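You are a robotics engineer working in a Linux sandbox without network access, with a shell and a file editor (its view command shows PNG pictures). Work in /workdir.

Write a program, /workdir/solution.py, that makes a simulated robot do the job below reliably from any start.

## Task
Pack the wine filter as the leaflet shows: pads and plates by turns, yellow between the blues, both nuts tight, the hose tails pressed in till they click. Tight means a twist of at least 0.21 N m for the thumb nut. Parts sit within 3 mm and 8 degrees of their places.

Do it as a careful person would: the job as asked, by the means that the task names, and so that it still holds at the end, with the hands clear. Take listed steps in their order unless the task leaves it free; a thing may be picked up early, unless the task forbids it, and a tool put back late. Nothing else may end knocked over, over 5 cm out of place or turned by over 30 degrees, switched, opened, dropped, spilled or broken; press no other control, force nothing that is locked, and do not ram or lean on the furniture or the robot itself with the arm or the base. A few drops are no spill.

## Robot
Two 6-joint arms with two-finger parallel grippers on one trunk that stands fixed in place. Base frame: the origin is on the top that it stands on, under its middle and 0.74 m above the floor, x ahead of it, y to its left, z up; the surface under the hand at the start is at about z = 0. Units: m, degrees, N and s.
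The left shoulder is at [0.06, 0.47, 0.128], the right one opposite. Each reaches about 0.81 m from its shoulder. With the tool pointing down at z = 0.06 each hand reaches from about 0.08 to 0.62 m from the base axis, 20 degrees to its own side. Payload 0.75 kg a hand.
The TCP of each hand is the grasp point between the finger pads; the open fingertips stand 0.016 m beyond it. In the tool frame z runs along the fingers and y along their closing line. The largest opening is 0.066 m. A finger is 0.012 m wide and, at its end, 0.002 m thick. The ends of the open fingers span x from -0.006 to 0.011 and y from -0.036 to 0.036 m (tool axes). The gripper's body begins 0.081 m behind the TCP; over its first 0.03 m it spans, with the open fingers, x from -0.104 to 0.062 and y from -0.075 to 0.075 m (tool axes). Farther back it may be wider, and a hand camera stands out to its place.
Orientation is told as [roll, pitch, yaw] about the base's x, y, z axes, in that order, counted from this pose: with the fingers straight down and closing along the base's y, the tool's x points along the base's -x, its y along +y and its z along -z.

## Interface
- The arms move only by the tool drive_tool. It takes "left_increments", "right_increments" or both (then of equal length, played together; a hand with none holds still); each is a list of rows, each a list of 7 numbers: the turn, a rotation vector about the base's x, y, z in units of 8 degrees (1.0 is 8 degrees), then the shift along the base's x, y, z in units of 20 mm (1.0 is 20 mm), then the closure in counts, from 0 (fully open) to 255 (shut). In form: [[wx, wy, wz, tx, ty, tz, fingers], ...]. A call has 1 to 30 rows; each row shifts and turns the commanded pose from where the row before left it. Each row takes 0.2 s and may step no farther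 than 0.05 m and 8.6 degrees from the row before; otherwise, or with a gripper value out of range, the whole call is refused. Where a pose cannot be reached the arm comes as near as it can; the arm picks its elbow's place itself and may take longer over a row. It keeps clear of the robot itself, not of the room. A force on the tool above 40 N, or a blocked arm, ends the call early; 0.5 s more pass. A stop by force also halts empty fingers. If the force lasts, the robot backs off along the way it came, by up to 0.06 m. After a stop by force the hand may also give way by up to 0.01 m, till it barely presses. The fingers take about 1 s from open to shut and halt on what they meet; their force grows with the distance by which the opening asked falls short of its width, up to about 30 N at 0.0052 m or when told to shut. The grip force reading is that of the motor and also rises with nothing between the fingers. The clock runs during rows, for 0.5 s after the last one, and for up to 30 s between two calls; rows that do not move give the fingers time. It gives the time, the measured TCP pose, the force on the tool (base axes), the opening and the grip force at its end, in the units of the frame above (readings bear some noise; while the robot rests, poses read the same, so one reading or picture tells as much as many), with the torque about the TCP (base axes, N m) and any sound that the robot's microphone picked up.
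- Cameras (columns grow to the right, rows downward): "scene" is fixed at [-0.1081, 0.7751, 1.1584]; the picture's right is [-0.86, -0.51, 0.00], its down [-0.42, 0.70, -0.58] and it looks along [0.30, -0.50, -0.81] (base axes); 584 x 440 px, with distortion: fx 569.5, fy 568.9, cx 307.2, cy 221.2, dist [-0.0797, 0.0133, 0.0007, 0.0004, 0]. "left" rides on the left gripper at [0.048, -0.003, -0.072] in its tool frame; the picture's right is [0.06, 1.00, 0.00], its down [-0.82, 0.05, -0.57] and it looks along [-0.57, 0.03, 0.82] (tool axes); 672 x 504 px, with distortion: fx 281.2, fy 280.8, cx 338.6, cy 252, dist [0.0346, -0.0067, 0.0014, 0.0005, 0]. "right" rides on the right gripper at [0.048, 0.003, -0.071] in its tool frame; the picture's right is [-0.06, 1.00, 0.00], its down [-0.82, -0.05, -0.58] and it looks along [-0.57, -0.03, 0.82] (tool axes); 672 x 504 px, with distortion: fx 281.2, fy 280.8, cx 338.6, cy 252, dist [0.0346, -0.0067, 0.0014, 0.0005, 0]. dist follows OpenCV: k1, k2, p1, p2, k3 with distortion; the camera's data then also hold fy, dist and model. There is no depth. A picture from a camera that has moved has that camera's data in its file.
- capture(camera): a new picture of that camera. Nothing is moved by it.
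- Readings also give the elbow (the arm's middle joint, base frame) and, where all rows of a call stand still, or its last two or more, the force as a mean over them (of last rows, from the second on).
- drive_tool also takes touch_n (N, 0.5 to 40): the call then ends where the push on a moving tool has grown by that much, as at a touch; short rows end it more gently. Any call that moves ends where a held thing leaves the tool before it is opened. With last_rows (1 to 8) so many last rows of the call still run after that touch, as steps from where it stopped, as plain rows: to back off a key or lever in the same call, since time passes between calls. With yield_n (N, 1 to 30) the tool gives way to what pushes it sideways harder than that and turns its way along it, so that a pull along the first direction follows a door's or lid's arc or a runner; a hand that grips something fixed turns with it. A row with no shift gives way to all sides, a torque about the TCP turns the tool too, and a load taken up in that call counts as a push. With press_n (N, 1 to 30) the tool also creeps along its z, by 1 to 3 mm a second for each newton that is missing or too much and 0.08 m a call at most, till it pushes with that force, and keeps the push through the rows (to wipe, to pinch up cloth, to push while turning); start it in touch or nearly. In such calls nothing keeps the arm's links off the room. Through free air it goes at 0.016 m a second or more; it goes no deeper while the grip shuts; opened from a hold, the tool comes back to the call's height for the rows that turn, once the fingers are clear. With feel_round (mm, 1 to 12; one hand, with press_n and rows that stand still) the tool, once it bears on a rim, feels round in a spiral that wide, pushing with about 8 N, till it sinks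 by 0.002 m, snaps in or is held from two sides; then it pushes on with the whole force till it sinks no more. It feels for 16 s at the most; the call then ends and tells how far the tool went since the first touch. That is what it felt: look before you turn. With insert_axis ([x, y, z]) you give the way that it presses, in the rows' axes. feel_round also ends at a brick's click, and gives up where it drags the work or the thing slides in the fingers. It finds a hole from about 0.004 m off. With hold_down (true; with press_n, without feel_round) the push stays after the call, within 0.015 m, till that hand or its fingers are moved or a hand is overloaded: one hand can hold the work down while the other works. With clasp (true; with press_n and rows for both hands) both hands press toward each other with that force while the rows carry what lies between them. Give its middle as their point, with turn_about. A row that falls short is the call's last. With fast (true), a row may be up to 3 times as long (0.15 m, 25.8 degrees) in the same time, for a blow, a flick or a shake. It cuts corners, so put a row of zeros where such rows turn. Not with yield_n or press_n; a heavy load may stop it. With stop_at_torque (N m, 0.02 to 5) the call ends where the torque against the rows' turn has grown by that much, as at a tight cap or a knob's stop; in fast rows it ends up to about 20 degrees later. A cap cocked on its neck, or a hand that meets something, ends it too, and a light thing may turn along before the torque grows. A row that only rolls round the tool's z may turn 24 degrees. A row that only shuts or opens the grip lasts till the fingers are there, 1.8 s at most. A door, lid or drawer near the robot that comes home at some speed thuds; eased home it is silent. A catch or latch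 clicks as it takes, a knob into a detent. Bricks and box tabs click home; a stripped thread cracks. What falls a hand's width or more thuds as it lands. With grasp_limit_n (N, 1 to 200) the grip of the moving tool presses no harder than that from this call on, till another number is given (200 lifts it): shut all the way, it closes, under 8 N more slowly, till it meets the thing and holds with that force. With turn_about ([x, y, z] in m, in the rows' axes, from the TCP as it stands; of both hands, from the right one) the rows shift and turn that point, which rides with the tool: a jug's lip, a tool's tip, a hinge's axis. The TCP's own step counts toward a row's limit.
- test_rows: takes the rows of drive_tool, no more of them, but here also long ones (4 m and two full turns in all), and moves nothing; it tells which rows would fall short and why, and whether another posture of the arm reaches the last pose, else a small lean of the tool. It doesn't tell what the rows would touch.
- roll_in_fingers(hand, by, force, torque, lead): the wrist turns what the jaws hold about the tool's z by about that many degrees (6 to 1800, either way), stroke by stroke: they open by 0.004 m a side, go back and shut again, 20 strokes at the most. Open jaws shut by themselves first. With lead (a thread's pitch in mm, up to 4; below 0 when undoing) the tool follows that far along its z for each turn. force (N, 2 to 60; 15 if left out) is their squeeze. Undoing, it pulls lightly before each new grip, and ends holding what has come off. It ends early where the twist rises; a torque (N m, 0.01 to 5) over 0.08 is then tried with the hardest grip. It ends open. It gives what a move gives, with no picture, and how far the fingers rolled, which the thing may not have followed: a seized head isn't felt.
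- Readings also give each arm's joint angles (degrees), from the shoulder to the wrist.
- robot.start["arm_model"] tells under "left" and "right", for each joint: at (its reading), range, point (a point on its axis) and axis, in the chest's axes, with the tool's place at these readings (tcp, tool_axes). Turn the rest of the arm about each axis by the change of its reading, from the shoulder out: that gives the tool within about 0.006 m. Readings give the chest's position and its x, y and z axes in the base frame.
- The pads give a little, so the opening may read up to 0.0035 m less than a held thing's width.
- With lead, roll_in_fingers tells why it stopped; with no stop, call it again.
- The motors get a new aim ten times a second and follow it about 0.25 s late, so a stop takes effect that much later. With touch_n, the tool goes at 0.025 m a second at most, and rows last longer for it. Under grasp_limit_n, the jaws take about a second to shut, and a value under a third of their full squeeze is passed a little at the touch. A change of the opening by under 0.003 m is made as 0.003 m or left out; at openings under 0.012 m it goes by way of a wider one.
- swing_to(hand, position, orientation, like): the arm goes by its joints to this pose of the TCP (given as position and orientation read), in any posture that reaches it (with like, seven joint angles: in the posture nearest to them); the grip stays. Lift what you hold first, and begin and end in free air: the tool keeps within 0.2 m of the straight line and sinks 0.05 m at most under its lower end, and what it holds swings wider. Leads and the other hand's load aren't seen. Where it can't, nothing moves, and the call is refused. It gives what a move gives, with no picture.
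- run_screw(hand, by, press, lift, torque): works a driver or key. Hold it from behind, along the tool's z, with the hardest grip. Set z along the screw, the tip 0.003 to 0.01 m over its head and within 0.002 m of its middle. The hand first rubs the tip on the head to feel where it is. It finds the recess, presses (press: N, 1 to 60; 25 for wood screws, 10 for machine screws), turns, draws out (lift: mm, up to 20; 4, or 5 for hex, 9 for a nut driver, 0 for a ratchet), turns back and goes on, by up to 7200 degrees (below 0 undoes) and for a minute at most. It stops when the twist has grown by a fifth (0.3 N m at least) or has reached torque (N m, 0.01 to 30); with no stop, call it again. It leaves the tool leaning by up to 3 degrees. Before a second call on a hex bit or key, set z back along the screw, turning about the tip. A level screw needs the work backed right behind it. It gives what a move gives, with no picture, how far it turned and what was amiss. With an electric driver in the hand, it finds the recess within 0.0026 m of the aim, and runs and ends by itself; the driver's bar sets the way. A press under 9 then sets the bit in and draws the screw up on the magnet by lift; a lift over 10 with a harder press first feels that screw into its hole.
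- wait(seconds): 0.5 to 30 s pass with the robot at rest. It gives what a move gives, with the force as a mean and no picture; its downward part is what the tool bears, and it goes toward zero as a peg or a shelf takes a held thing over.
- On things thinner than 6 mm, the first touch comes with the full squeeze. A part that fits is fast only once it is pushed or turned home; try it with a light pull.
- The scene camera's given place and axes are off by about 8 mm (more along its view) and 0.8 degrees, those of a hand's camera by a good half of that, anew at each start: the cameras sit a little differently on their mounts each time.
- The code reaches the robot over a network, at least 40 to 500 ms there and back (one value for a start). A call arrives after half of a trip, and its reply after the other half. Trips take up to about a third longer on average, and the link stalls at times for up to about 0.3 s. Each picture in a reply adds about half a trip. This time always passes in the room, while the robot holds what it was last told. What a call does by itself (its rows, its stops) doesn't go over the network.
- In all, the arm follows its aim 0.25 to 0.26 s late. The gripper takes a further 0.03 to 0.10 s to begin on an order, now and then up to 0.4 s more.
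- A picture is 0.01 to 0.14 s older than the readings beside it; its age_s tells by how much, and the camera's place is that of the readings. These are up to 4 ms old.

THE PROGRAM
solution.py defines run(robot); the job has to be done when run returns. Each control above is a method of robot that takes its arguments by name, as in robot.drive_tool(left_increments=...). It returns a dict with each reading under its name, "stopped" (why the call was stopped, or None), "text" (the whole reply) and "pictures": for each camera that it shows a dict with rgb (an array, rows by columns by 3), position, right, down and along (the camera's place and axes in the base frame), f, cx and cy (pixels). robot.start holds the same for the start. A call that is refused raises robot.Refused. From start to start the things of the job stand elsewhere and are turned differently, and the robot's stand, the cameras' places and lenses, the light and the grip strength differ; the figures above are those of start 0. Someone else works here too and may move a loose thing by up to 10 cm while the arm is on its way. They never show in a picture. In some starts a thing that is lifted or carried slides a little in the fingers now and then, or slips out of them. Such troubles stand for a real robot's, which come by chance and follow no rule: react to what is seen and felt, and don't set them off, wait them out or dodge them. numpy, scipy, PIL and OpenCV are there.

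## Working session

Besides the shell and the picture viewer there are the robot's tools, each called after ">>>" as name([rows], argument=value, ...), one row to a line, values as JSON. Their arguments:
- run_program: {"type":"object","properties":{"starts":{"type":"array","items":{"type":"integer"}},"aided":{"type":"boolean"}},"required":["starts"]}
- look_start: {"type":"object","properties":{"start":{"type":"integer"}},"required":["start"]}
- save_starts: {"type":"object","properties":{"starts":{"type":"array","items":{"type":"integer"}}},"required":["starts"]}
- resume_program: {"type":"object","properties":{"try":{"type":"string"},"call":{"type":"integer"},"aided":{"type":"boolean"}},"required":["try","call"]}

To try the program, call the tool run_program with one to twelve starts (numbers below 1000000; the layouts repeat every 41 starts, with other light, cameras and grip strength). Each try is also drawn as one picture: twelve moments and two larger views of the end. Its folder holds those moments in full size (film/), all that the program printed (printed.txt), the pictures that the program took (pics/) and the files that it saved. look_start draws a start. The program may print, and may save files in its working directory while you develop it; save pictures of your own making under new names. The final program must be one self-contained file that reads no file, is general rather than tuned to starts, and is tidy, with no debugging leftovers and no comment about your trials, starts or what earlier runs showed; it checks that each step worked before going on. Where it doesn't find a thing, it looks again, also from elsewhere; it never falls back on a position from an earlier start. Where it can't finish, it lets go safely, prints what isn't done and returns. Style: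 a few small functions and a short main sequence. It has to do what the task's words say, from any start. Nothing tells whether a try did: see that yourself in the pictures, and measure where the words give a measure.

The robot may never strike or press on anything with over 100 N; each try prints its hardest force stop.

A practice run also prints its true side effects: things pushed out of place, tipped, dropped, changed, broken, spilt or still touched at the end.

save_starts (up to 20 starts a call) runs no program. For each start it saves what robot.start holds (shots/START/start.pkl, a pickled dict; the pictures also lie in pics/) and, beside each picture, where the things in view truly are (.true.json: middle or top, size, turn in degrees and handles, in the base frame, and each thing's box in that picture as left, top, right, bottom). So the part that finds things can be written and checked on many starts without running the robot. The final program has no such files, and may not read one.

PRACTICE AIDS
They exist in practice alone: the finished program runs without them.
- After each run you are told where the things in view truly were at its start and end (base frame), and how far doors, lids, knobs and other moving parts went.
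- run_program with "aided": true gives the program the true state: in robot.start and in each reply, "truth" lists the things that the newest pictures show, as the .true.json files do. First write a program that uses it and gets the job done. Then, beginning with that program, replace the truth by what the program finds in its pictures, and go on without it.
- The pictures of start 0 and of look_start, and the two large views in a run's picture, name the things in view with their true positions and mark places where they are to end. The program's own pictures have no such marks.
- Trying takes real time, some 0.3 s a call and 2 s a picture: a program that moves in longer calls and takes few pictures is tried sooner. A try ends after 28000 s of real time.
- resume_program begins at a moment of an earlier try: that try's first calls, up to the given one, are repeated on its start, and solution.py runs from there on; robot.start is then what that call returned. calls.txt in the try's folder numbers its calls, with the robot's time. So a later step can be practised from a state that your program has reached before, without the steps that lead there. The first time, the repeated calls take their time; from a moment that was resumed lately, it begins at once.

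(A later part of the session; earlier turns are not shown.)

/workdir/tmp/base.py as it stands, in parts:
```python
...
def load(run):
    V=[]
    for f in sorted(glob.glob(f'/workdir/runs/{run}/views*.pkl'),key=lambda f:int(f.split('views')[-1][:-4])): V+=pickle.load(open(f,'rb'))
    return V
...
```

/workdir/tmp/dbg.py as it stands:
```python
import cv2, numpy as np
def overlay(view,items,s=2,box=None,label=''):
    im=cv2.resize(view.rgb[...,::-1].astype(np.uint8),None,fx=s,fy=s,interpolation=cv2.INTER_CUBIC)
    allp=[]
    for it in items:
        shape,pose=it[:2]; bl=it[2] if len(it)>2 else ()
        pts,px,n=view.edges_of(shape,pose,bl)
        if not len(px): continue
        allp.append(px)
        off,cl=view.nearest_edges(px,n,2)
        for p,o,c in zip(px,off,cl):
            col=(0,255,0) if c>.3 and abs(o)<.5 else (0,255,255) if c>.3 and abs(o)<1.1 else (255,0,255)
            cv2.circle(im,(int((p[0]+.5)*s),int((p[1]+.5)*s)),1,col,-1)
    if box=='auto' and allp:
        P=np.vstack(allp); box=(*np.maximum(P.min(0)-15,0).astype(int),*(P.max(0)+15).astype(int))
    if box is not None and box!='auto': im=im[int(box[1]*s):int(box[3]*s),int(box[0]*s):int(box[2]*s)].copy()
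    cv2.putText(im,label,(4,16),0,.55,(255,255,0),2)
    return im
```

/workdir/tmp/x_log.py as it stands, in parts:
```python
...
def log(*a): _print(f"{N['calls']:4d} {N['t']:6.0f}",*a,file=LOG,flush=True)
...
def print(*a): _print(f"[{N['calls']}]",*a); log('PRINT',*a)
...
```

View /workdir/start0/pics/000_scene.png

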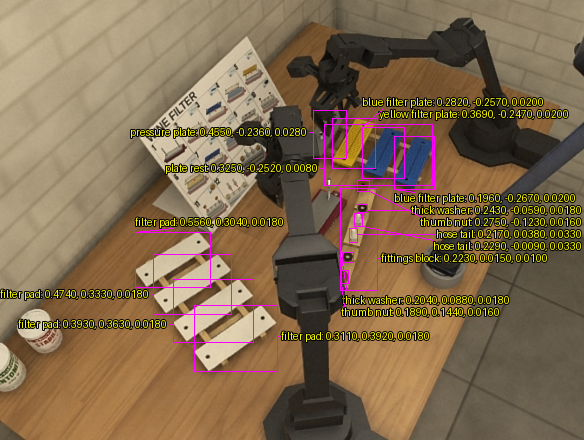

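```bash
cd /workdir && export OMP_NUM_THREADS=1 && cat > tmp/an30.py <<'E'
exec(open('tmp/base.py').read())
import re
filt={}
for run in sorted(glob.glob('runs/0[23]*_start*')):
    try: t=open(run+'/log.txt').read()
    except: continue
    m=re.findall(r'errors left.*filter \(([-\d.]+) ([-\d.]+) [-\d.]+ h(-?\d+)',t)
    if m: filt[int(run.split('start')[1])%41]=list(map(float,m[0]))
for n in range(40):
    th={}
    for c in('scene','left','right'):
        for t in json.load(open(f'/workdir/shots/{n}/pics/000_{c}.true.json'))['things']: th[t['name'],tuple(t['centre'])]=t
    L=[t for t in th.values() if t['name']=='leaflet']
    R=[t['centre'] for t in th.values() if t['name'] in('thick washer','thumb nut','hose tail')]
    R=np.array(R)
    if n==0: print(L[0]); print({t['name'] for t in th.values()})
    print(n,'filter',filt.get(n),'leaf',[(t['centre'][:2],t['yaw']) for t in L],'round x',R[:,0].min(),R[:,0].max(),'y',R[:,1].min(),R[:,1].max())
E
python3 tmp/an30.py
```

```text
Traceback (most recent call last):
  File "/workdir/tmp/an30.py", line 16, in <module>
    if n==0: print(L[0]); print({t['name'] for t in th.values()})
                   ~^^^
IndexError: list index out of range
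```

```bash
cd /workdir && export OMP_NUM_THREADS=1 && sed -i 's/if n==0: print(L\[0\]);/if L and n<8: print(L[0]);/' tmp/an30.py && python3 tmp/an30.py
```

```text
0 filter [328.8, 40.6, 91.0] leaf [] round x 0.189 0.275 y -0.123 0.144
1 filter [335.9, 86.5, 79.0] leaf [] round x 0.151 0.259 y -0.033 0.212
{'name': 'leaflet', 'centre': [0.583, 0.016, 0.133], 'size': [0.42, 0.193, 0.265], 'yaw': -97.0, 'tilt': 0, 'foot_top_z': [0.0, 0.265], 'box': [203, 215, 673, 512]}
{'thick washer', 'thumb nut', 'leaflet', 'pressure plate', 'filter pad', 'hose tail', 'yellow filter plate', 'blue filter plate', 'pad rest'}
2 filter [251.9, 40.5, 83.0] leaf [([0.583, 0.016], -97.0)] round x 0.122 0.136 y -0.111 0.157
3 filter [368.5, -31.4, 86.0] leaf [] round x 0.214 0.261 y -0.147 0.128
4 filter [334.2, 28.6, 80.0] leaf [] round x 0.185 0.213 y -0.111 0.171
5 filter [343.9, 2.5, 82.0] leaf [] round x 0.154 0.228 y -0.101 0.157
6 filter [356.4, 6.3, 88.0] leaf [] round x 0.226 0.265 y -0.152 0.114
7 filter [349.5, 90.7, 81.0] leaf [] round x 0.201 0.266 y -0.043 0.223
8 filter [300.7, 116.4, 102.0] leaf [] round x 0.113 0.17 y -0.045 0.217
9 filter [343.8, 28.5, 87.0] leaf [] round x 0.203 0.244 y -0.104 0.172
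10 filter [319.7, -11.9, 81.0] leaf [] round x 0.169 0.182 y -0.137 0.144
11 filter [293.9, 20.8, 78.0] leaf [] round x 0.171 0.181 y -0.122 0.17
12 filter [266.4, 23.5, 93.0] leaf [] round x 0.143 0.206 y -0.115 0.145
13 filter [364.8, 36.1, 81.0] leaf [] round x 0.216 0.235 y -0.105 0.152
14 filter [333.3, 22.5, 91.0] leaf [([0.596, -0.095], -103.0)] round x 0.209 0.276 y -0.109 0.165
15 filter [310.9, -36.2, 97.0] leaf [] round x 0.122 0.264 y -0.167 0.06
16 filter [350.0, 55.7, 83.0] leaf [] round x 0.198 0.239 y -0.138 0.135
17 filter [326.2, 37.1, 86.0] leaf [] round x 0.118 0.237 y -0.054 0.187
18 filter [368.3, 94.8, 88.0] leaf [] round x 0.235 0.31 y -0.052 0.194
19 filter [384.1, 156.7, 84.0] leaf [] round x 0.277 0.299 y 0.013 0.304
20 filter [358.3, 4.2, 88.0] leaf [] round x 0.209 0.276 y -0.111 0.139
21 filter [280.4, -76.9, 94.0] leaf [] round x 0.187 0.188 y -0.235 0.033
22 filter [371.9, -77.6, 93.0] leaf [] round x 0.247 0.257 y -0.217 0.051
23 filter [297.7, 18.8, 102.0] leaf [] round x 0.08 0.239 y -0.108 0.108
24 filter [290.2, 113.4, 100.0] leaf [] round x 0.142 0.206 y -0.026 0.24
25 filter [308.3, 7.1, 104.0] leaf [] round x 0.189 0.263 y -0.128 0.129
26 filter [352.6, -45.0, 83.0] leaf [] round x 0.166 0.24 y -0.139 0.119
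27 filter [344.0, 11.7, 92.0] leaf [] round x 0.212 0.221 y -0.124 0.136
28 filter [338.8, -28.1, 86.0] leaf [] round x 0.201 0.255 y -0.164 0.083
29 filter [301.5, 18.9, 102.0] leaf [] round x 0.13 0.169 y -0.125 0.14
30 filter [338.0, 90.2, 79.0] leaf [] round x 0.222 0.287 y -0.032 0.228
31 filter [349.3, 50.9, 84.0] leaf [([0.593, -0.082], -88.0)] round x 0.2 0.219 y -0.061 0.216
32 filter [346.6, 85.5, 81.0] leaf [] round x 0.214 0.284 y -0.015 0.244
33 filter [335.7, 17.8, 95.0] leaf [] round x 0.214 0.233 y -0.113 0.154
34 filter [326.2, 23.2, 85.0] leaf [] round x 0.176 0.192 y -0.109 0.158
35 filter [364.9, -35.3, 98.0] leaf [] round x 0.231 0.291 y -0.163 0.099
36 filter [352.3, 115.0, 82.0] leaf [] round x 0.188 0.224 y 0.024 0.289
37 filter [320.5, -19.8, 82.0] leaf [] round x 0.234 0.251 y -0.159 0.116
38 filter [303.5, 60.7, 78.0] leaf [([0.562, -0.092], -98.0)] round x 0.181 0.211 y -0.058 0.22
39 filter [341.5, 47.6, 99.0] leaf [] round x 0.113 0.27 y -0.081 0.136
```

```bash
cd /workdir && grep -n "search tail" runs/031_start*/log.txt | cut -c1-170 | head -50; grep -n "search nut" runs/0[23]*_start*/log.txt | awk '{print $NF}' | sort | uniq -c | sort -k2 | tr '\n' ' '; echo;  grep -n "search tail" runs/02[58]_start*/log.txt | awk '{print $NF}' | sort | uniq -c | sort -k2| tr '\n' ' '; echo; grep -n "search washer" runs/02[58]_start*/log.txt | awk '{print $NF}' | sort | uniq -c | sort -k2| tr '\n' ' '
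```

```text
runs/031_start42/log.txt:325: 657   1244   v115 search tail (211.6 104.4 10.4 h-0 t0.6) d [-0.3 -0.5 -0.0 | 3.6 2.4 -0.6] s0.80 n76
runs/031_start42/log.txt:326: 659   1247   v130 search tail (210.0 103.7 10.7 h-0 t0.2) d [0.2 0.5 -0.0 | -1.6 -0.7 0.3] s0.81 n76
runs/031_start42/log.txt:334: 675   1269   v133 search tail (210.1 104.1 11.6 h-0 t0.9) d [-0.9 0.3 -0.0 | 0.1 0.1 0.6] s0.78 n80
runs/031_start42/log.txt:335: 677   1272   v134 search tail (210.0 104.4 10.4 h-0 t0.2) d [0.8 -0.2 0.0 | -0.1 0.4 -1.2] s0.83 n77
runs/031_start42/log.txt:354: 712   1322   v133 search tail (190.8 61.3 13.2 h0 t0.9) d [-0.8 -0.5 0.0 | 0.8 -0.7 2.2] s0.79 n80
runs/031_start42/log.txt:355: 714   1326   v142 search tail (189.7 62.5 10.9 h0 t0.1) d [0.7 0.3 0.0 | -1.1 1.2 -2.3] s0.83 n78
runs/031_start42/log.txt:363: 730   1348   v145 search tail (217.8 67.3 10.4 h-60 t84.9) d [45.7 75.1 -45.8 | -2.2 13.3 -0.6] s0.73 n75
runs/031_start42/log.txt:364: 732   1352   v146 search tail (218.0 67.7 9.7 h-61 t89.6) d [4.1 2.2 -1.4 | 0.2 0.3 -0.8] s0.67 n67
runs/031_start42/log.txt:366: 743   1395   v150 search tail (218.9 69.5 7.1 h-60 t91.8) d [47.4 82.9 -47.2 | -1.1 23.5 -3.9] s0.72 n69
runs/031_start42/log.txt:367: 746   1406   v151 search tail (217.8 67.9 10.2 h-61 t90.3) d [-1.4 -0.8 -0.7 | -1.1 -1.6 3.0] s0.68 n68
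runs/031_start42/log.txt:369: 750   1413   v152 search tail (219.7 67.6 4.8 h-63 t83.1) d [44.4 74.7 -51.9 | -12.3 29.6 -6.2] s0.73 n77
runs/031_start42/log.txt:370: 752   1418   v152 search tail (554.4 -82.4 11.7 h70 t80.6) d [-48.3 69.9 57.5 | 20.4 -32.4 0.7] s0.80 n39
runs/031_start42/log.txt:371: 758   1444   v155 search tail (556.2 -83.1 12.2 h70 t80.5) d [-48.3 69.9 57.6 | 22.2 -33.1 1.2] s0.77 n39
runs/031_start42/log.txt:372: 767   1486   v158 search tail (301.1 77.4 10.1 h-10 t70.1) d [8.1 69.7 -7.4 | -10.9 11.4 -0.9] s0.73 n34
runs/031_start42/log.txt:373: 767   1486   v158 search tail (333.4 12.6 9.0 h79 t69.6) d [-48.3 56.9 67.2 | 3.4 -11.4 -2.0] s0.78 n38
runs/031_start42/log.txt:374: 767   1486   v158 search tail (354.7 228.7 8.9 h-9 t66.4) d [7.2 66.1 -6.7 | -5.3 16.7 -2.1] s0.87 n34
runs/031_start42/log.txt:375: 776   1524   v161 search tail (219.0 66.4 4.8 h-62 t89.4) d [47.0 80.4 -48.9 | -15.0 14.4 -6.2] s0.73 n67
runs/031_start42/log.txt:376: 778   1531   v162 search tail (217.8 67.8 10.1 h-61 t90.0) d [0.5 0.3 0.4 | -1.2 1.4 5.3] s0.70 n62
runs/031_start42/log.txt:378: 782   1538   v163 search tail (219.6 67.7 6.4 h-63 t83.5) d [44.7 74.9 -51.9 | -2.4 13.7 -4.6] s0.72 n75
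runs/031_start42/log.txt:379: 786   1552   v165 search tail (218.0 67.3 9.5 h-60 t83.5) d [45.2 73.7 -46.1 | -4.0 13.3 -1.5] s0.71 n74
runs/031_start42/log.txt:380: 790   1568   v167 search tail (506.5 -221.3 -4.9 h-6 t45.2) d [7.6 44.5 -3.0 | 8.5 -21.3 -15.9] s0.71 n31
runs/031_start42/log.txt:381: 800   1613   v171 search tail (551.5 101.1 9.4 h68 t84.9) d [-49.8 74.1 55.1 | 15.5 -34.9 -1.6] s0.72 n27
runs/031_start42/log.txt:382: 802   1624   v171 search tail (604.7 113.0 -2.2 h-180 t18.0) d [28.1 -0.0 -177.8 | 42.7 -13.0 -13.2] s0.76 n38
runs/031_start42/log.txt:383: 806   1634   v174 search tail (711.4 138.1 13.8 h-102 t75.8) d [65.8 54.5 -85.8 | 35.4 8.1 2.8] s0.92 n36
runs/031_start42/log.txt:384: 814   1668   v177 search tail (803.9 540.7 12.5 h121 t87.5) d [-89.4 49.1 92.2 | 31.9 -3.3 1.5] s0.87 n37
runs/031_start42/log.txt:385: 819   1693   v179 search tail (501.9 -82.8 13.4 h-18 t73.8) d [14.3 72.6 -12.8 | -8.1 21.2 2.4] s0.77 n32
runs/031_start42/log.txt:386: 823   1709   v181 search tail (493.0 8.0 1.9 h-14 t83.6) d [7.6 83.5 -13.6 | -19.0 32.0 -9.1] s0.74 n78
runs/031_start42/log.txt:387: 828   1728   v183 search tail (218.4 67.7 9.3 h-61 t88.7) d [45.7 80.2 -48.4 | -5.6 15.7 -1.7] s0.76 n74
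runs/031_start42/log.txt:388: 830   1733   v184 search tail (217.8 67.8 10.5 h-61 t90.7) d [1.7 1.0 -0.5 | -0.6 0.1 1.2] s0.72 n74
runs/031_start42/log.txt:390: 834   1742   v185 search tail (219.4 67.6 6.2 h-63 t83.3) d [44.8 74.6 -52.2 | -2.6 13.6 -4.8] s0.73 n76
runs/031_start42/log.txt:391: 840   1765   v188 search tail (548.9 -88.2 13.0 h64 t81.3) d [-44.6 72.6 53.6 | 14.9 -42.2 2.0] s0.79 n28
runs/031_start42/log.txt:392: 845   1786   v190 search tail (307.0 106.9 11.2 h-10 t70.0) d [7.7 69.7 -7.1 | -11.0 12.9 0.2] s0.72 n49
runs/031_start42/log.txt:393: 845   1786   v190 search tail (355.9 227.2 7.8 h-10 t67.0) d [8.0 66.5 -7.4 | -6.1 15.2 -3.2] s0.84 n35
runs/031_start42/log.txt:394: 854   1823   v193 search tail (218.8 68.6 8.3 h-61 t89.6) d [48.6 79.3 -46.1 | -5.2 -5.4 -2.7] s0.71 n65
runs/031_start42/log.txt:395: 856   1829   v194 search tail (217.8 67.8 10.1 h-61 t90.0) d [0.3 0.2 -0.4 | -1.0 -0.8 1.8] s0.68 n68
runs/031_start42/log.txt:397: 864   1854   v197 search tail (549.0 -88.3 13.0 h64 t82.0) d [-44.7 73.3 53.1 | 15.0 -42.3 2.0] s0.81 n29
runs/031_start42/log.txt:398: 869   1875   v199 search tail (217.2 67.5 11.0 h-57 t92.9) d [46.8 83.6 -42.3 | -2.8 21.5 0.0] s0.71 n69
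runs/031_start42/log.txt:399: 878   1915   v202 search tail (218.6 69.1 9.1 h-61 t89.7) d [48.6 79.3 -45.9 | -5.4 -4.9 -1.9] s0.72 n65
runs/031_start42/log.txt:400: 880   1921   v203 search tail (217.8 67.8 10.3 h-61 t90.1) d [0.3 0.2 -0.4 | -0.8 -1.3 1.3] s0.67 n67
runs/031_start42/log.txt:402: 884   1928   v204 search tail (220.0 67.6 5.4 h-64 t83.3) d [45.4 74.4 -52.6 | -12.0 31.6 -5.6] s0.72 n75
runs/031_start42/log.txt:403: 890   1952   v207 search tail (547.9 -88.2 11.6 h66 t83.9) d [-47.2 74.3 53.7 | 13.9 -40.2 0.6] s0.88 n34
runs/031_start42/log.txt:404: 895   1973   v209 search tail (217.6 67.9 10.7 h-57 t93.6) d [47.2 84.3 -42.4 | -2.4 21.9 -0.3] s0.72 n70
runs/031_start42/log.txt:405: 898   1984   v209 search tail (344.5 92.5 -4.6 h176 t25.8) d [-38.0 10.9 172.8 | 30.5 10.5 -15.6] s0.73 n27
runs/031_start42/log.txt:406: 898   1984   v209 search tail (310.9 123.7 9.6 h-9 t70.2) d [7.4 69.9 -6.8 | -11.1 9.7 -1.4] s0.71 n48
runs/031_start42/log.txt:407: 898   1984   v209 search tail (355.2 225.8 8.9 h-9 t66.3) d [7.5 65.9 -6.9 | -4.8 15.8 -2.1] s0.86 n34
runs/031_start42/log.txt:408: 906   2018   v213 search tail (579.8 91.6 9.3 h69 t86.5) d [-51.3 75.2 55.1 | 17.8 -34.4 -1.7] s0.74 n30
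runs/031_start42/log.txt:409: 910   2035   v215 search tail (710.9 139.0 15.6 h-104 t78.4) d [69.5 54.8 -86.0 | 36.9 7.0 4.6] s0.89 n36
runs/031_start42/log.txt:410: 921   2083   v219 search tail (509.2 -43.1 12.8 h-20 t76.1) d [16.4 74.6 -14.5 | 7.2 8.9 1.8] s0.75 n49
runs/031_start42/log.txt:411: 923   2089   v219 search tail (507.2 -49.1 11.9 h-23 t75.0) d [12.8 74.4 -21.0 | 11.2 20.9 0.9] s0.79 n55
runs/031_start42/log.txt:412: 930   2117   v223 search tail (218.5 68.2 9.3 h-61 t88.9) d [46.4 80.2 -48.8 | -5.5 16.2 -1.7] s0.80 n78
      1 n21       1 n29       1 n32       1 n33       2 n37       1 n44       2 n45       1 n49       1 n50       1 n51       5 n54       1 n55       8 n56       4 n57       5 n58       4 n59       4 n60       4 n61       4 n62       5 n63       3 n64       3 n65       3 n66       1 n69       1 n72       1 n74       1 n75       5 n76       3 n77       2 n78       8 n79       8 n80      11 n81       8 n82       7 n83      11 n84       7 n85      11 n86      10 n87      13 n88      10 n89       8 n90       5 n91       3 n92       1 n93       2 n94 
      1 n27       1 n28       1 n31       1 n32       1 n45       1 n63       1 n65       2 n66       1 n67       1 n68       2 n69       2 n70       3 n72       5 n73       6 n74       5 n75       6 n76       3 n77      10 n78       4 n79       6 n80       8 n81       2 n82       3 n83       2 n84       1 n85       1 n86       1 n88 
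      1 n33       1 n45       3 n50       1 n58       1 n60       1 n61       6 n62       3 n63       7 n64       6 n65       5 n66       9 n67       4 n68       6 n70       4 n71      10 n72       6 n73       4 n75       2 n76       3 n77       3 n78       1 n79 
```

```bash
cd /workdir && tail -60 runs/031_start48/log.txt | cut -c1-170
```

```text
 479    832   v107 grip_nut nut (360.3 161.7 91.2 h81 t0.0) d [0.0 0.0 0.0 | -0.2 -0.1 -1.3] s0.70 n68
 484    838   shut 29.4 [-5.7  4.1  0.1]
 486    848   roll 320 j6 -160 m -0.04 f [ 1.8 -1.5  3.6] w28.5 (361.2 161.2 109.3 h152 t178.7)
 489    853   v108 grip_nut nut (360.2 162.3 90.0 h81 t0.0) d [0.0 -0.0 -0.0 | -0.3 0.4 -1.2] s0.75 n73
 492    857   shut 29.4 [-1.9  0.2  2.4]
 494    867   roll 320 j6 -160 m -0.02 f [ 4.9 -5.9  4.8] w28.8 (360.9 161.6 107.5 h152 t179.4)
 497    872   v109 grip_nut nut (360.5 161.3 89.5 h81 t0.0) d [-0.0 -0.0 0.0 | 0.0 -0.5 -0.5] s0.70 n68
 500    876   shut 29.4 [-4.4  5.3  0.3]
 502    885   roll 320 j6 -160 m 0.04 f [ 2.7 -3.   4.6] w29.4 (361.7 160.9 107.0 h151 t179.0)
 505    890   v110 grip_nut nut (360.3 161.7 88.2 h81 t0.0) d [-0.0 -0.0 -0.0 | -0.2 -0.2 -1.3] s0.66 n64
 508    894   shut 29.1 [-6.   5.3  0.2]
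 510    904   roll 320 j6 -160 m 0.01 f [ 2.4 -2.5  5.1] w28.5 (360.3 161.7 105.5 h151 t178.9)
 513    909   v111 grip_nut nut (360.4 161.9 87.2 h81 t0.0) d [-0.0 -0.0 0.0 | -0.1 0.1 -1.0] s0.67 n65
 520    917   shut 29.4 [ 1.2 -0.7  3.1]
 522    923   REPLY stopped in row 18 (left hand): the torque grew by the amount asked; the commanded pose is now the measured one heard None
 522    923   roll 320 j6 -69 m -0.17 f [-0.3  1.3 -3.5] w28.8 (359.9 161.0 104.3 h-117 t178.1)
 524    926 STEP 12 put_on thumb nut -72 real 774
 524    926   v98 search nut (210.4 -40.4 7.0 h-0 t0.4) d [-0.0 -0.4 -0.1 | 0.4 -6.4 -4.0] s0.88 n88
 524    926   plan left lean 0 x 0 (210.3 -40.4 7.0 h-0 t0.0) (338.5 19.5 97.4 h-0 t0.0)
 527    934   v112 pick nut (209.6 -39.2 9.5 h-0 t1.6) d [1.6 0.0 -0.0 | -0.8 1.2 2.5] s0.82 n78
 529    935   v113 pick nut (209.3 -39.5 9.6 h-0 t0.4) d [-0.3 -0.2 0.0 | -0.3 -0.1 0.1] s0.83 n80
 534    941   shut 28.8 [-0.4 -5.   4.5]
 534    941   picked [-0.0 -0.1 -0.0 | -0.3 -0.8 -1.2]
 537    946   shut 0.0 [ 0.5 -0.8 -4.6]
 537    946 PRINT thumb nut: TEST DROP
 542    959   v114 search nut (210.5 -39.0 7.6 h-0 t1.7) d [-0.8 -1.5 0.0 | 0.5 1.0 -3.4] s0.81 n78
 542    959   plan left lean 0 x 0 (210.3 -38.9 7.6 h0 t0.0) (338.5 19.5 97.4 h-0 t0.0)
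 546    971   v115 pick nut (209.3 -37.4 9.0 h-0 t1.5) d [1.4 -0.2 -0.0 | -1.1 1.5 1.4] s0.82 n80
 548    973   v116 pick nut (208.9 -37.9 9.8 h-0 t0.2) d [-0.2 -0.1 -0.0 | -0.3 -0.2 0.8] s0.81 n78
 554    980   shut 28.2 [ 1.5 -3.  -0.4]
 554    980   picked [0.1 -0.2 -0.1 | -0.8 -0.4 0.4]
 557    984   v117 in_hand nut (-0.8 0.3 19.0 h-0 t179.7) d [0.1 -0.1 0.0 | 0.0 0.7 0.5] s0.75 n53
 557    984   v117 in_hand nut (-1.0 0.3 19.0 h-0 t179.1) d [0.1 -0.7 0.0 | -0.2 0.7 0.6] s0.77 n54
 561    994   wiggled [0.1 0.0 -0.2 | -0.1 -0.2 0.2] [ 0.9 -1.7  2.6]
 562    994   v118 in_hand nut (-0.8 0.3 19.0 h-0 t179.6) d [0.0 -0.0 0.0 | -0.0 0.0 0.0] s0.78 n55
 562    994   v118 in_hand nut (-0.9 0.3 19.0 h-0 t179.3) d [0.0 -0.4 0.0 | -0.2 0.0 0.1] s0.79 n55
 565    996   v119 sighted nut (338.0 19.8 94.1 h81 t0.0) d [-0.0 0.0 -0.0 | -0.5 0.3 0.1] s0.82 n80
 565    996 STEP 13 run_down thumb nut -72 real 829
 567    999   plan left lean 0 x 0 (338.5 19.5 94.0 h-0 t0.0) (338.5 19.5 94.0 h-0 t0.0)
 570   1002   v120 grip_nut nut (338.0 19.8 93.7 h81 t0.0) d [-0.0 0.0 0.0 | -0.5 0.3 -0.3] s0.83 n80
 576   1009   shut 28.8 [-2.6  4.4 -0.1]
 578   1017   roll 320 j6 -159 m 0.04 f [ 4.8 -8.8  7. ] w28.8 (339.2 18.5 112.8 h140 t179.1)
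 581   1022   v121 grip_nut nut (338.2 19.6 93.2 h81 t0.0) d [-0.0 0.0 0.0 | -0.3 0.0 -0.5] s0.69 n68
 586   1028   shut 29.4 [  7.9 -15.3   2.3]
 588   1039   roll 320 j6 -160 m 0.06 f [  7.8 -12.6   5.2] w29.4 (338.7 18.7 108.9 h139 t179.0)
 591   1044   v122 grip_nut nut (338.1 19.3 92.3 h81 t0.0) d [-0.0 -0.0 -0.0 | -0.4 -0.3 -0.9] s0.73 n70
 594   1049   shut 28.5 [ 4.7 -7.4 10.1]
 596   1056   roll 320 j6 -160 m 0.06 f [ 4.6 -8.2  7.4] w28.5 (337.6 19.7 109.7 h139 t179.3)
 599   1061   v123 grip_nut nut (338.2 19.7 91.0 h81 t0.1) d [-0.0 -0.1 -0.0 | -0.4 0.1 -1.3] s0.71 n68
 604   1067   shut 29.4 [0.4 0.2 0.3]
 606   1077   roll 320 j6 -160 m 0.04 f [  6.6 -10.1   7. ] w29.4 (338.5 19.0 108.1 h139 t179.0)
 609   1082   v124 grip_nut nut (338.3 19.4 89.9 h81 t0.0) d [0.0 -0.0 -0.0 | -0.3 -0.1 -1.1] s0.73 n71
 615   1090   shut 28.8 [ 0.4 -2.1  0.1]
 617   1097   roll 320 j6 -160 m 0.02 f [ 6.2 -7.5  7.9] w28.8 (339.7 18.0 105.4 h139 t179.2)
 620   1102   v125 grip_nut nut (338.3 19.6 88.8 h81 t0.0) d [-0.0 0.0 -0.0 | -0.2 0.1 -1.1] s0.65 n64
 623   1107   shut 29.4 [ 3.7 -4.9  4.6]
 625   1117   roll 320 j6 -161 m 0.04 f [  8.1 -12.6   5.7] w29.4 (338.7 18.8 104.5 h138 t179.1)
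 628   1122   v126 grip_nut nut (338.0 20.0 87.3 h81 t0.0) d [-0.0 0.0 -0.0 | -0.5 0.5 -1.5] s0.66 n53
 629   1123   REPLY stopped in row 2 (left hand): the force on the tool passed its limit at 40 N (the readings are from after the stop); the commanded pose is now the mea
 629   1123 PRINT Stopped: stopped in row 2 (left hand): the force on the tool passed its limit at 40 N (the readings are from after the stop); the commanded pose is now 
```

```bash
cd /workdir && grep -n -A70 "STEP 8" runs/031_start45/log.txt | cut -c1-190
```

```text
170: 320    698 STEP 8 put_on thick washer 72 real 522
171- 320    698   v74 search washer (552.9 -80.9 10.6 h-23 t70.7) d [12.0 70.2 -21.8 | -9.1 3.1 -0.4] s0.72 n66
172- 322    706   v74 search washer (732.9 -249.7 12.7 h-116 t72.1) d [71.9 43.2 -97.1 | 0.9 0.3 1.7] s0.72 n61
173- 327    728   v83 search washer (184.3 114.1 16.0 h0 t0.3) d [-0.0 -0.3 0.0 | 0.3 0.1 5.0] s0.85 n74
174- 327    728   plan left lean 0 x 2 (184.3 114.1 16.0 h0 t0.0) (346.9 99.5 97.4 h-0 t0.0)
175- 330    734   v84 pick washer (184.8 112.8 15.9 h-0 t0.3) d [-0.3 -0.2 -0.0 | 0.5 -1.3 -0.1] s0.78 n65
176- 332    737   v85 pick washer (184.6 112.7 16.4 h-0 t0.1) d [-0.1 0.0 -0.0 | -0.3 -0.1 0.4] s0.87 n72
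177- 335    742   shut 22.4 [-1.7  1.7  1.7]
178- 335    742   picked [0.1 -0.3 -0.2 | -0.7 -0.1 -1.5]
179- 338    748   shut 0.0 [-0.9  2.2 -3.6]
180- 338    748 PRINT thick washer: TEST DROP
181- 342    754   v86 search washer (185.3 119.5 11.4 h80 t36.2) d [-31.8 22.6 74.4 | 1.3 1.5 0.4] s0.91 n77
182- 344    759   v87 search washer (185.4 118.4 14.5 h81 t35.7) d [0.7 -2.2 1.2 | 0.2 -1.1 3.1] s0.92 n77
183- 344    759   plan left lean 12 x 5 (185.4 118.4 14.5 h-83 t35.7) (346.9 99.5 97.4 h-0 t0.0)
184- 347    768   v88 pick washer (185.3 118.3 16.0 h-83 t35.4) d [0.2 0.2 -0.1 | -0.1 -0.1 1.6] s0.84 n69
185- 349    771   v89 pick washer (185.3 117.9 15.5 h-83 t35.6) d [-0.1 -0.3 0.0 | 0.0 -0.3 -0.5] s0.88 n72
186- 353    777   UNSETTLED [-0.7 -0.5 0.4 | 1.4 -2.0 6.6] [-2.6 11.6 19.9]
187- 353    777 PRINT thick washer: the hand did not get down to it
188- 357    787   v90 search washer (185.3 119.3 11.6 h104 t35.3) d [-28.7 28.9 101.7 | 1.3 -0.7 0.6] s0.92 n78
189- 359    792   v91 search washer (185.5 118.0 14.2 h80 t33.5) d [3.8 -15.4 -23.4 | 0.2 -1.3 2.7] s0.88 n74
190- 359    792   plan left lean 12 x 5 (185.5 118.0 14.2 h-83 t33.5) (346.9 99.5 97.4 h-0 t0.0)
191- 362    802   v92 pick washer (185.5 118.4 15.8 h-83 t32.4) d [1.2 -0.9 0.3 | -0.0 0.3 1.6] s0.86 n71
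192- 364    804   v93 pick washer (185.3 117.9 15.3 h-83 t32.7) d [-0.3 0.2 -0.0 | -0.2 -0.4 -0.5] s0.89 n71
193- 366    808   UNSETTLED [-0.9 -0.3 -0.1 | 0.2 -1.0 5.6] [-1.4  9.5 24.6]
194- 367    810   shut 22.4 [-4.3  7.7 22.1]
195- 367    810   picked [-0.2 1.3 -0.7 | 5.7 6.1 4.0]
196- 370    817   v94 in_hand washer (6.2 -0.3 17.5 h-1 t169.3) d [-0.0 0.0 -0.0 | -1.9 -6.3 2.5] s0.77 n55
197- 370    817   v94 in_hand washer (6.4 -0.3 17.2 h-1 t171.7) d [-0.0 2.5 -0.0 | -1.8 -6.3 2.2] s0.80 n58
198- 376    830   wiggled [0.0 0.4 0.1 | -0.3 0.2 -0.9] [-1.5  1.8  1.2]
199- 377    830   v95 in_hand washer (6.4 -0.4 17.2 h-1 t169.3) d [-0.0 0.0 -0.0 | 0.2 -0.1 -0.3] s0.70 n50
200- 377    830   v95 in_hand washer (6.4 -0.4 17.2 h-1 t169.0) d [-0.0 -0.3 -0.0 | 0.2 -0.1 -0.3] s0.69 n49
201- 381    836   v96 sighted washer (346.6 99.3 82.4 h80 t0.1) d [0.0 -0.1 0.0 | -0.3 -0.2 0.4] s0.78 n64
202- 381    836 STEP 9 put_on thick washer -72 real 646
203- 381    836   v90 search washer (204.4 -39.7 12.0 h0 t0.4) d [-0.2 -0.3 0.0 | 2.4 0.3 1.0] s0.82 n69
204- 381    836   plan right lean 0 x 2 (204.4 -39.7 12.0 h0 t0.0) (321.6 -42.3 97.4 h-0 t0.0)
205- 385    848   v97 pick washer (207.0 -41.8 13.8 h0 t0.6) d [0.0 -0.6 0.0 | 2.7 -2.0 1.8] s0.74 n62
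206- 387    850   v98 pick washer (207.2 -41.7 15.1 h-0 t0.3) d [-0.2 -0.2 -0.0 | 0.1 0.1 1.3] s0.78 n64
207- 394    861   shut 22.4 [-3.1 -8.1  0.8]
208- 394    861   picked [-0.2 -0.2 -0.4 | -0.9 0.2 -0.9]
209- 397    866   shut 0.0 [ 0.1 -0.2 -5.4]
210- 397    866 PRINT thick washer: TEST DROP
211- 401    872   v99 search washer (206.8 -66.4 2.8 h-0 t0.7) d [-0.3 -0.6 -0.0 | 0.8 -0.4 -8.2] s0.97 n84
212- 401    872   plan right lean 0 x 2 (206.7 -66.4 2.8 h-0 t0.0) (321.6 -42.3 97.4 h-0 t0.0)
213- 404    879   v100 pick washer (207.7 -66.2 6.0 h-0 t0.1) d [-0.0 -0.1 -0.0 | 1.0 0.2 3.2] s0.78 n65
214- 406    881   v101 pick washer (208.1 -66.1 6.8 h-0 t0.1) d [-0.1 0.0 -0.0 | 0.4 0.1 0.8] s0.83 n69
215- 410    888   REPLY stopped in row 2 (right hand): the force on the tool passed its limit at 46 N (the readings are from after the stop); the commanded pose is now the measured one heard
216- 410    888 PRINT thick washer: stopped in row 2 (right hand): the force on the tool passed its limit at 46 N (the readings are from after the stop); the commanded pose is now the measur
217- 414    895   v102 search washer (207.4 -65.2 3.0 h-0 t0.5) d [-0.1 -0.5 -0.0 | 1.4 -1.2 -8.0] s0.96 n84
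218- 414    895   plan right lean 0 x 2 (207.4 -65.2 3.0 h15 t0.0) (321.6 -42.3 97.4 h-0 t0.0)
219- 417    901   v103 pick washer (207.9 -64.8 6.3 h15 t0.3) d [-0.2 -0.3 0.0 | 0.5 0.4 3.3] s0.77 n64
220- 419    903   v104 pick washer (208.3 -64.8 7.2 h15 t0.1) d [-0.1 0.1 -0.0 | 0.3 -0.0 0.9] s0.80 n67
221- 423    910   REPLY stopped in row 2 (right hand): the force on the tool passed its limit at 44 N (the readings are from after the stop); the commanded pose is now the measured one heard
222- 423    910 PRINT thick washer: stopped in row 2 (right hand): the force on the tool passed its limit at 44 N (the readings are from after the stop); the commanded pose is now the measur
223- 427    916   v105 search washer (207.6 -64.4 2.8 h-0 t0.6) d [-0.2 -0.5 -0.0 | 1.6 -0.4 -8.2] s0.95 n83
224- 427    916   plan right lean -12 x 0 (207.6 -64.4 2.8 h-0 t0.0) (321.6 -42.3 97.4 h-0 t0.0)
225- 430    922   v106 pick washer (208.7 -64.3 5.8 h0 t0.2) d [-0.1 0.2 0.0 | 1.1 0.1 3.0] s0.77 n64
226- 432    925   v107 pick washer (208.8 -64.4 6.8 h-0 t0.2) d [-0.1 -0.1 -0.0 | 0.1 -0.2 1.0] s0.80 n67
227- 434    929   REPLY stopped in row 2 (right hand): the force on the tool passed its limit at 40 N (the readings are from after the stop); the commanded pose is now the measured one heard
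228- 434    929 PRINT thick washer: stopped in row 2 (right hand): the force on the tool passed its limit at 40 N (the readings are from after the stop); the commanded pose is now the measur
229- 438    936   v108 search washer (208.5 -62.9 2.4 h-0 t0.6) d [-0.2 -0.5 -0.0 | 0.5 -0.9 -8.6] s0.95 n83
230- 438    936   plan left lean -12 x 0 (208.5 -62.9 2.4 h-0 t0.0) (321.6 -42.3 97.4 h-0 t0.0)
231- 442    949   v109 pick washer (208.0 -62.2 7.7 h-0 t0.0) d [-0.0 -0.0 -0.0 | -0.4 0.7 5.4] s0.77 n64
232- 444    951   v110 pick washer (208.0 -62.4 8.2 h-0 t0.1) d [-0.1 0.0 -0.0 | 0.0 -0.3 0.5] s0.80 n67
233- 447    956   UNSETTLED [-1.0 -0.4 -0.3 | 1.0 -3.4 8.0] [ 1.7 -6.3 13.4]
234- 447    956 PRINT thick washer: the hand did not get down to it
235- 452    972   v111 search washer (206.8 -52.9 2.6 h0 t0.8) d [0.2 -0.7 0.0 | 0.8 -0.9 -8.4] s0.93 n81
236- 452    972   plan right lean 0 x 2 (206.8 -52.9 2.6 h0 t0.0) (321.6 -42.3 97.4 h-0 t0.0)
237- 455    978   v112 pick washer (207.5 -53.2 6.2 h0 t0.2) d [-0.1 -0.2 0.0 | 0.8 -0.3 3.6] s0.79 n66
238- 457    980   v113 pick washer (207.6 -53.0 6.7 h-0 t0.1) d [0.1 -0.0 -0.0 | 0.1 0.2 0.4] s0.82 n67
239- 460    985   REPLY stopped in row 2 (right hand): the force on the tool passed its limit at 48 N (the readings are from after the stop); the commanded pose is now the measured one heard
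240- 460    985 PRINT thick washer: stopped in row 2 (right hand): the force on the tool passed its limit at 48 N (the readings are from after the stop); the commanded pose is now the measur
```

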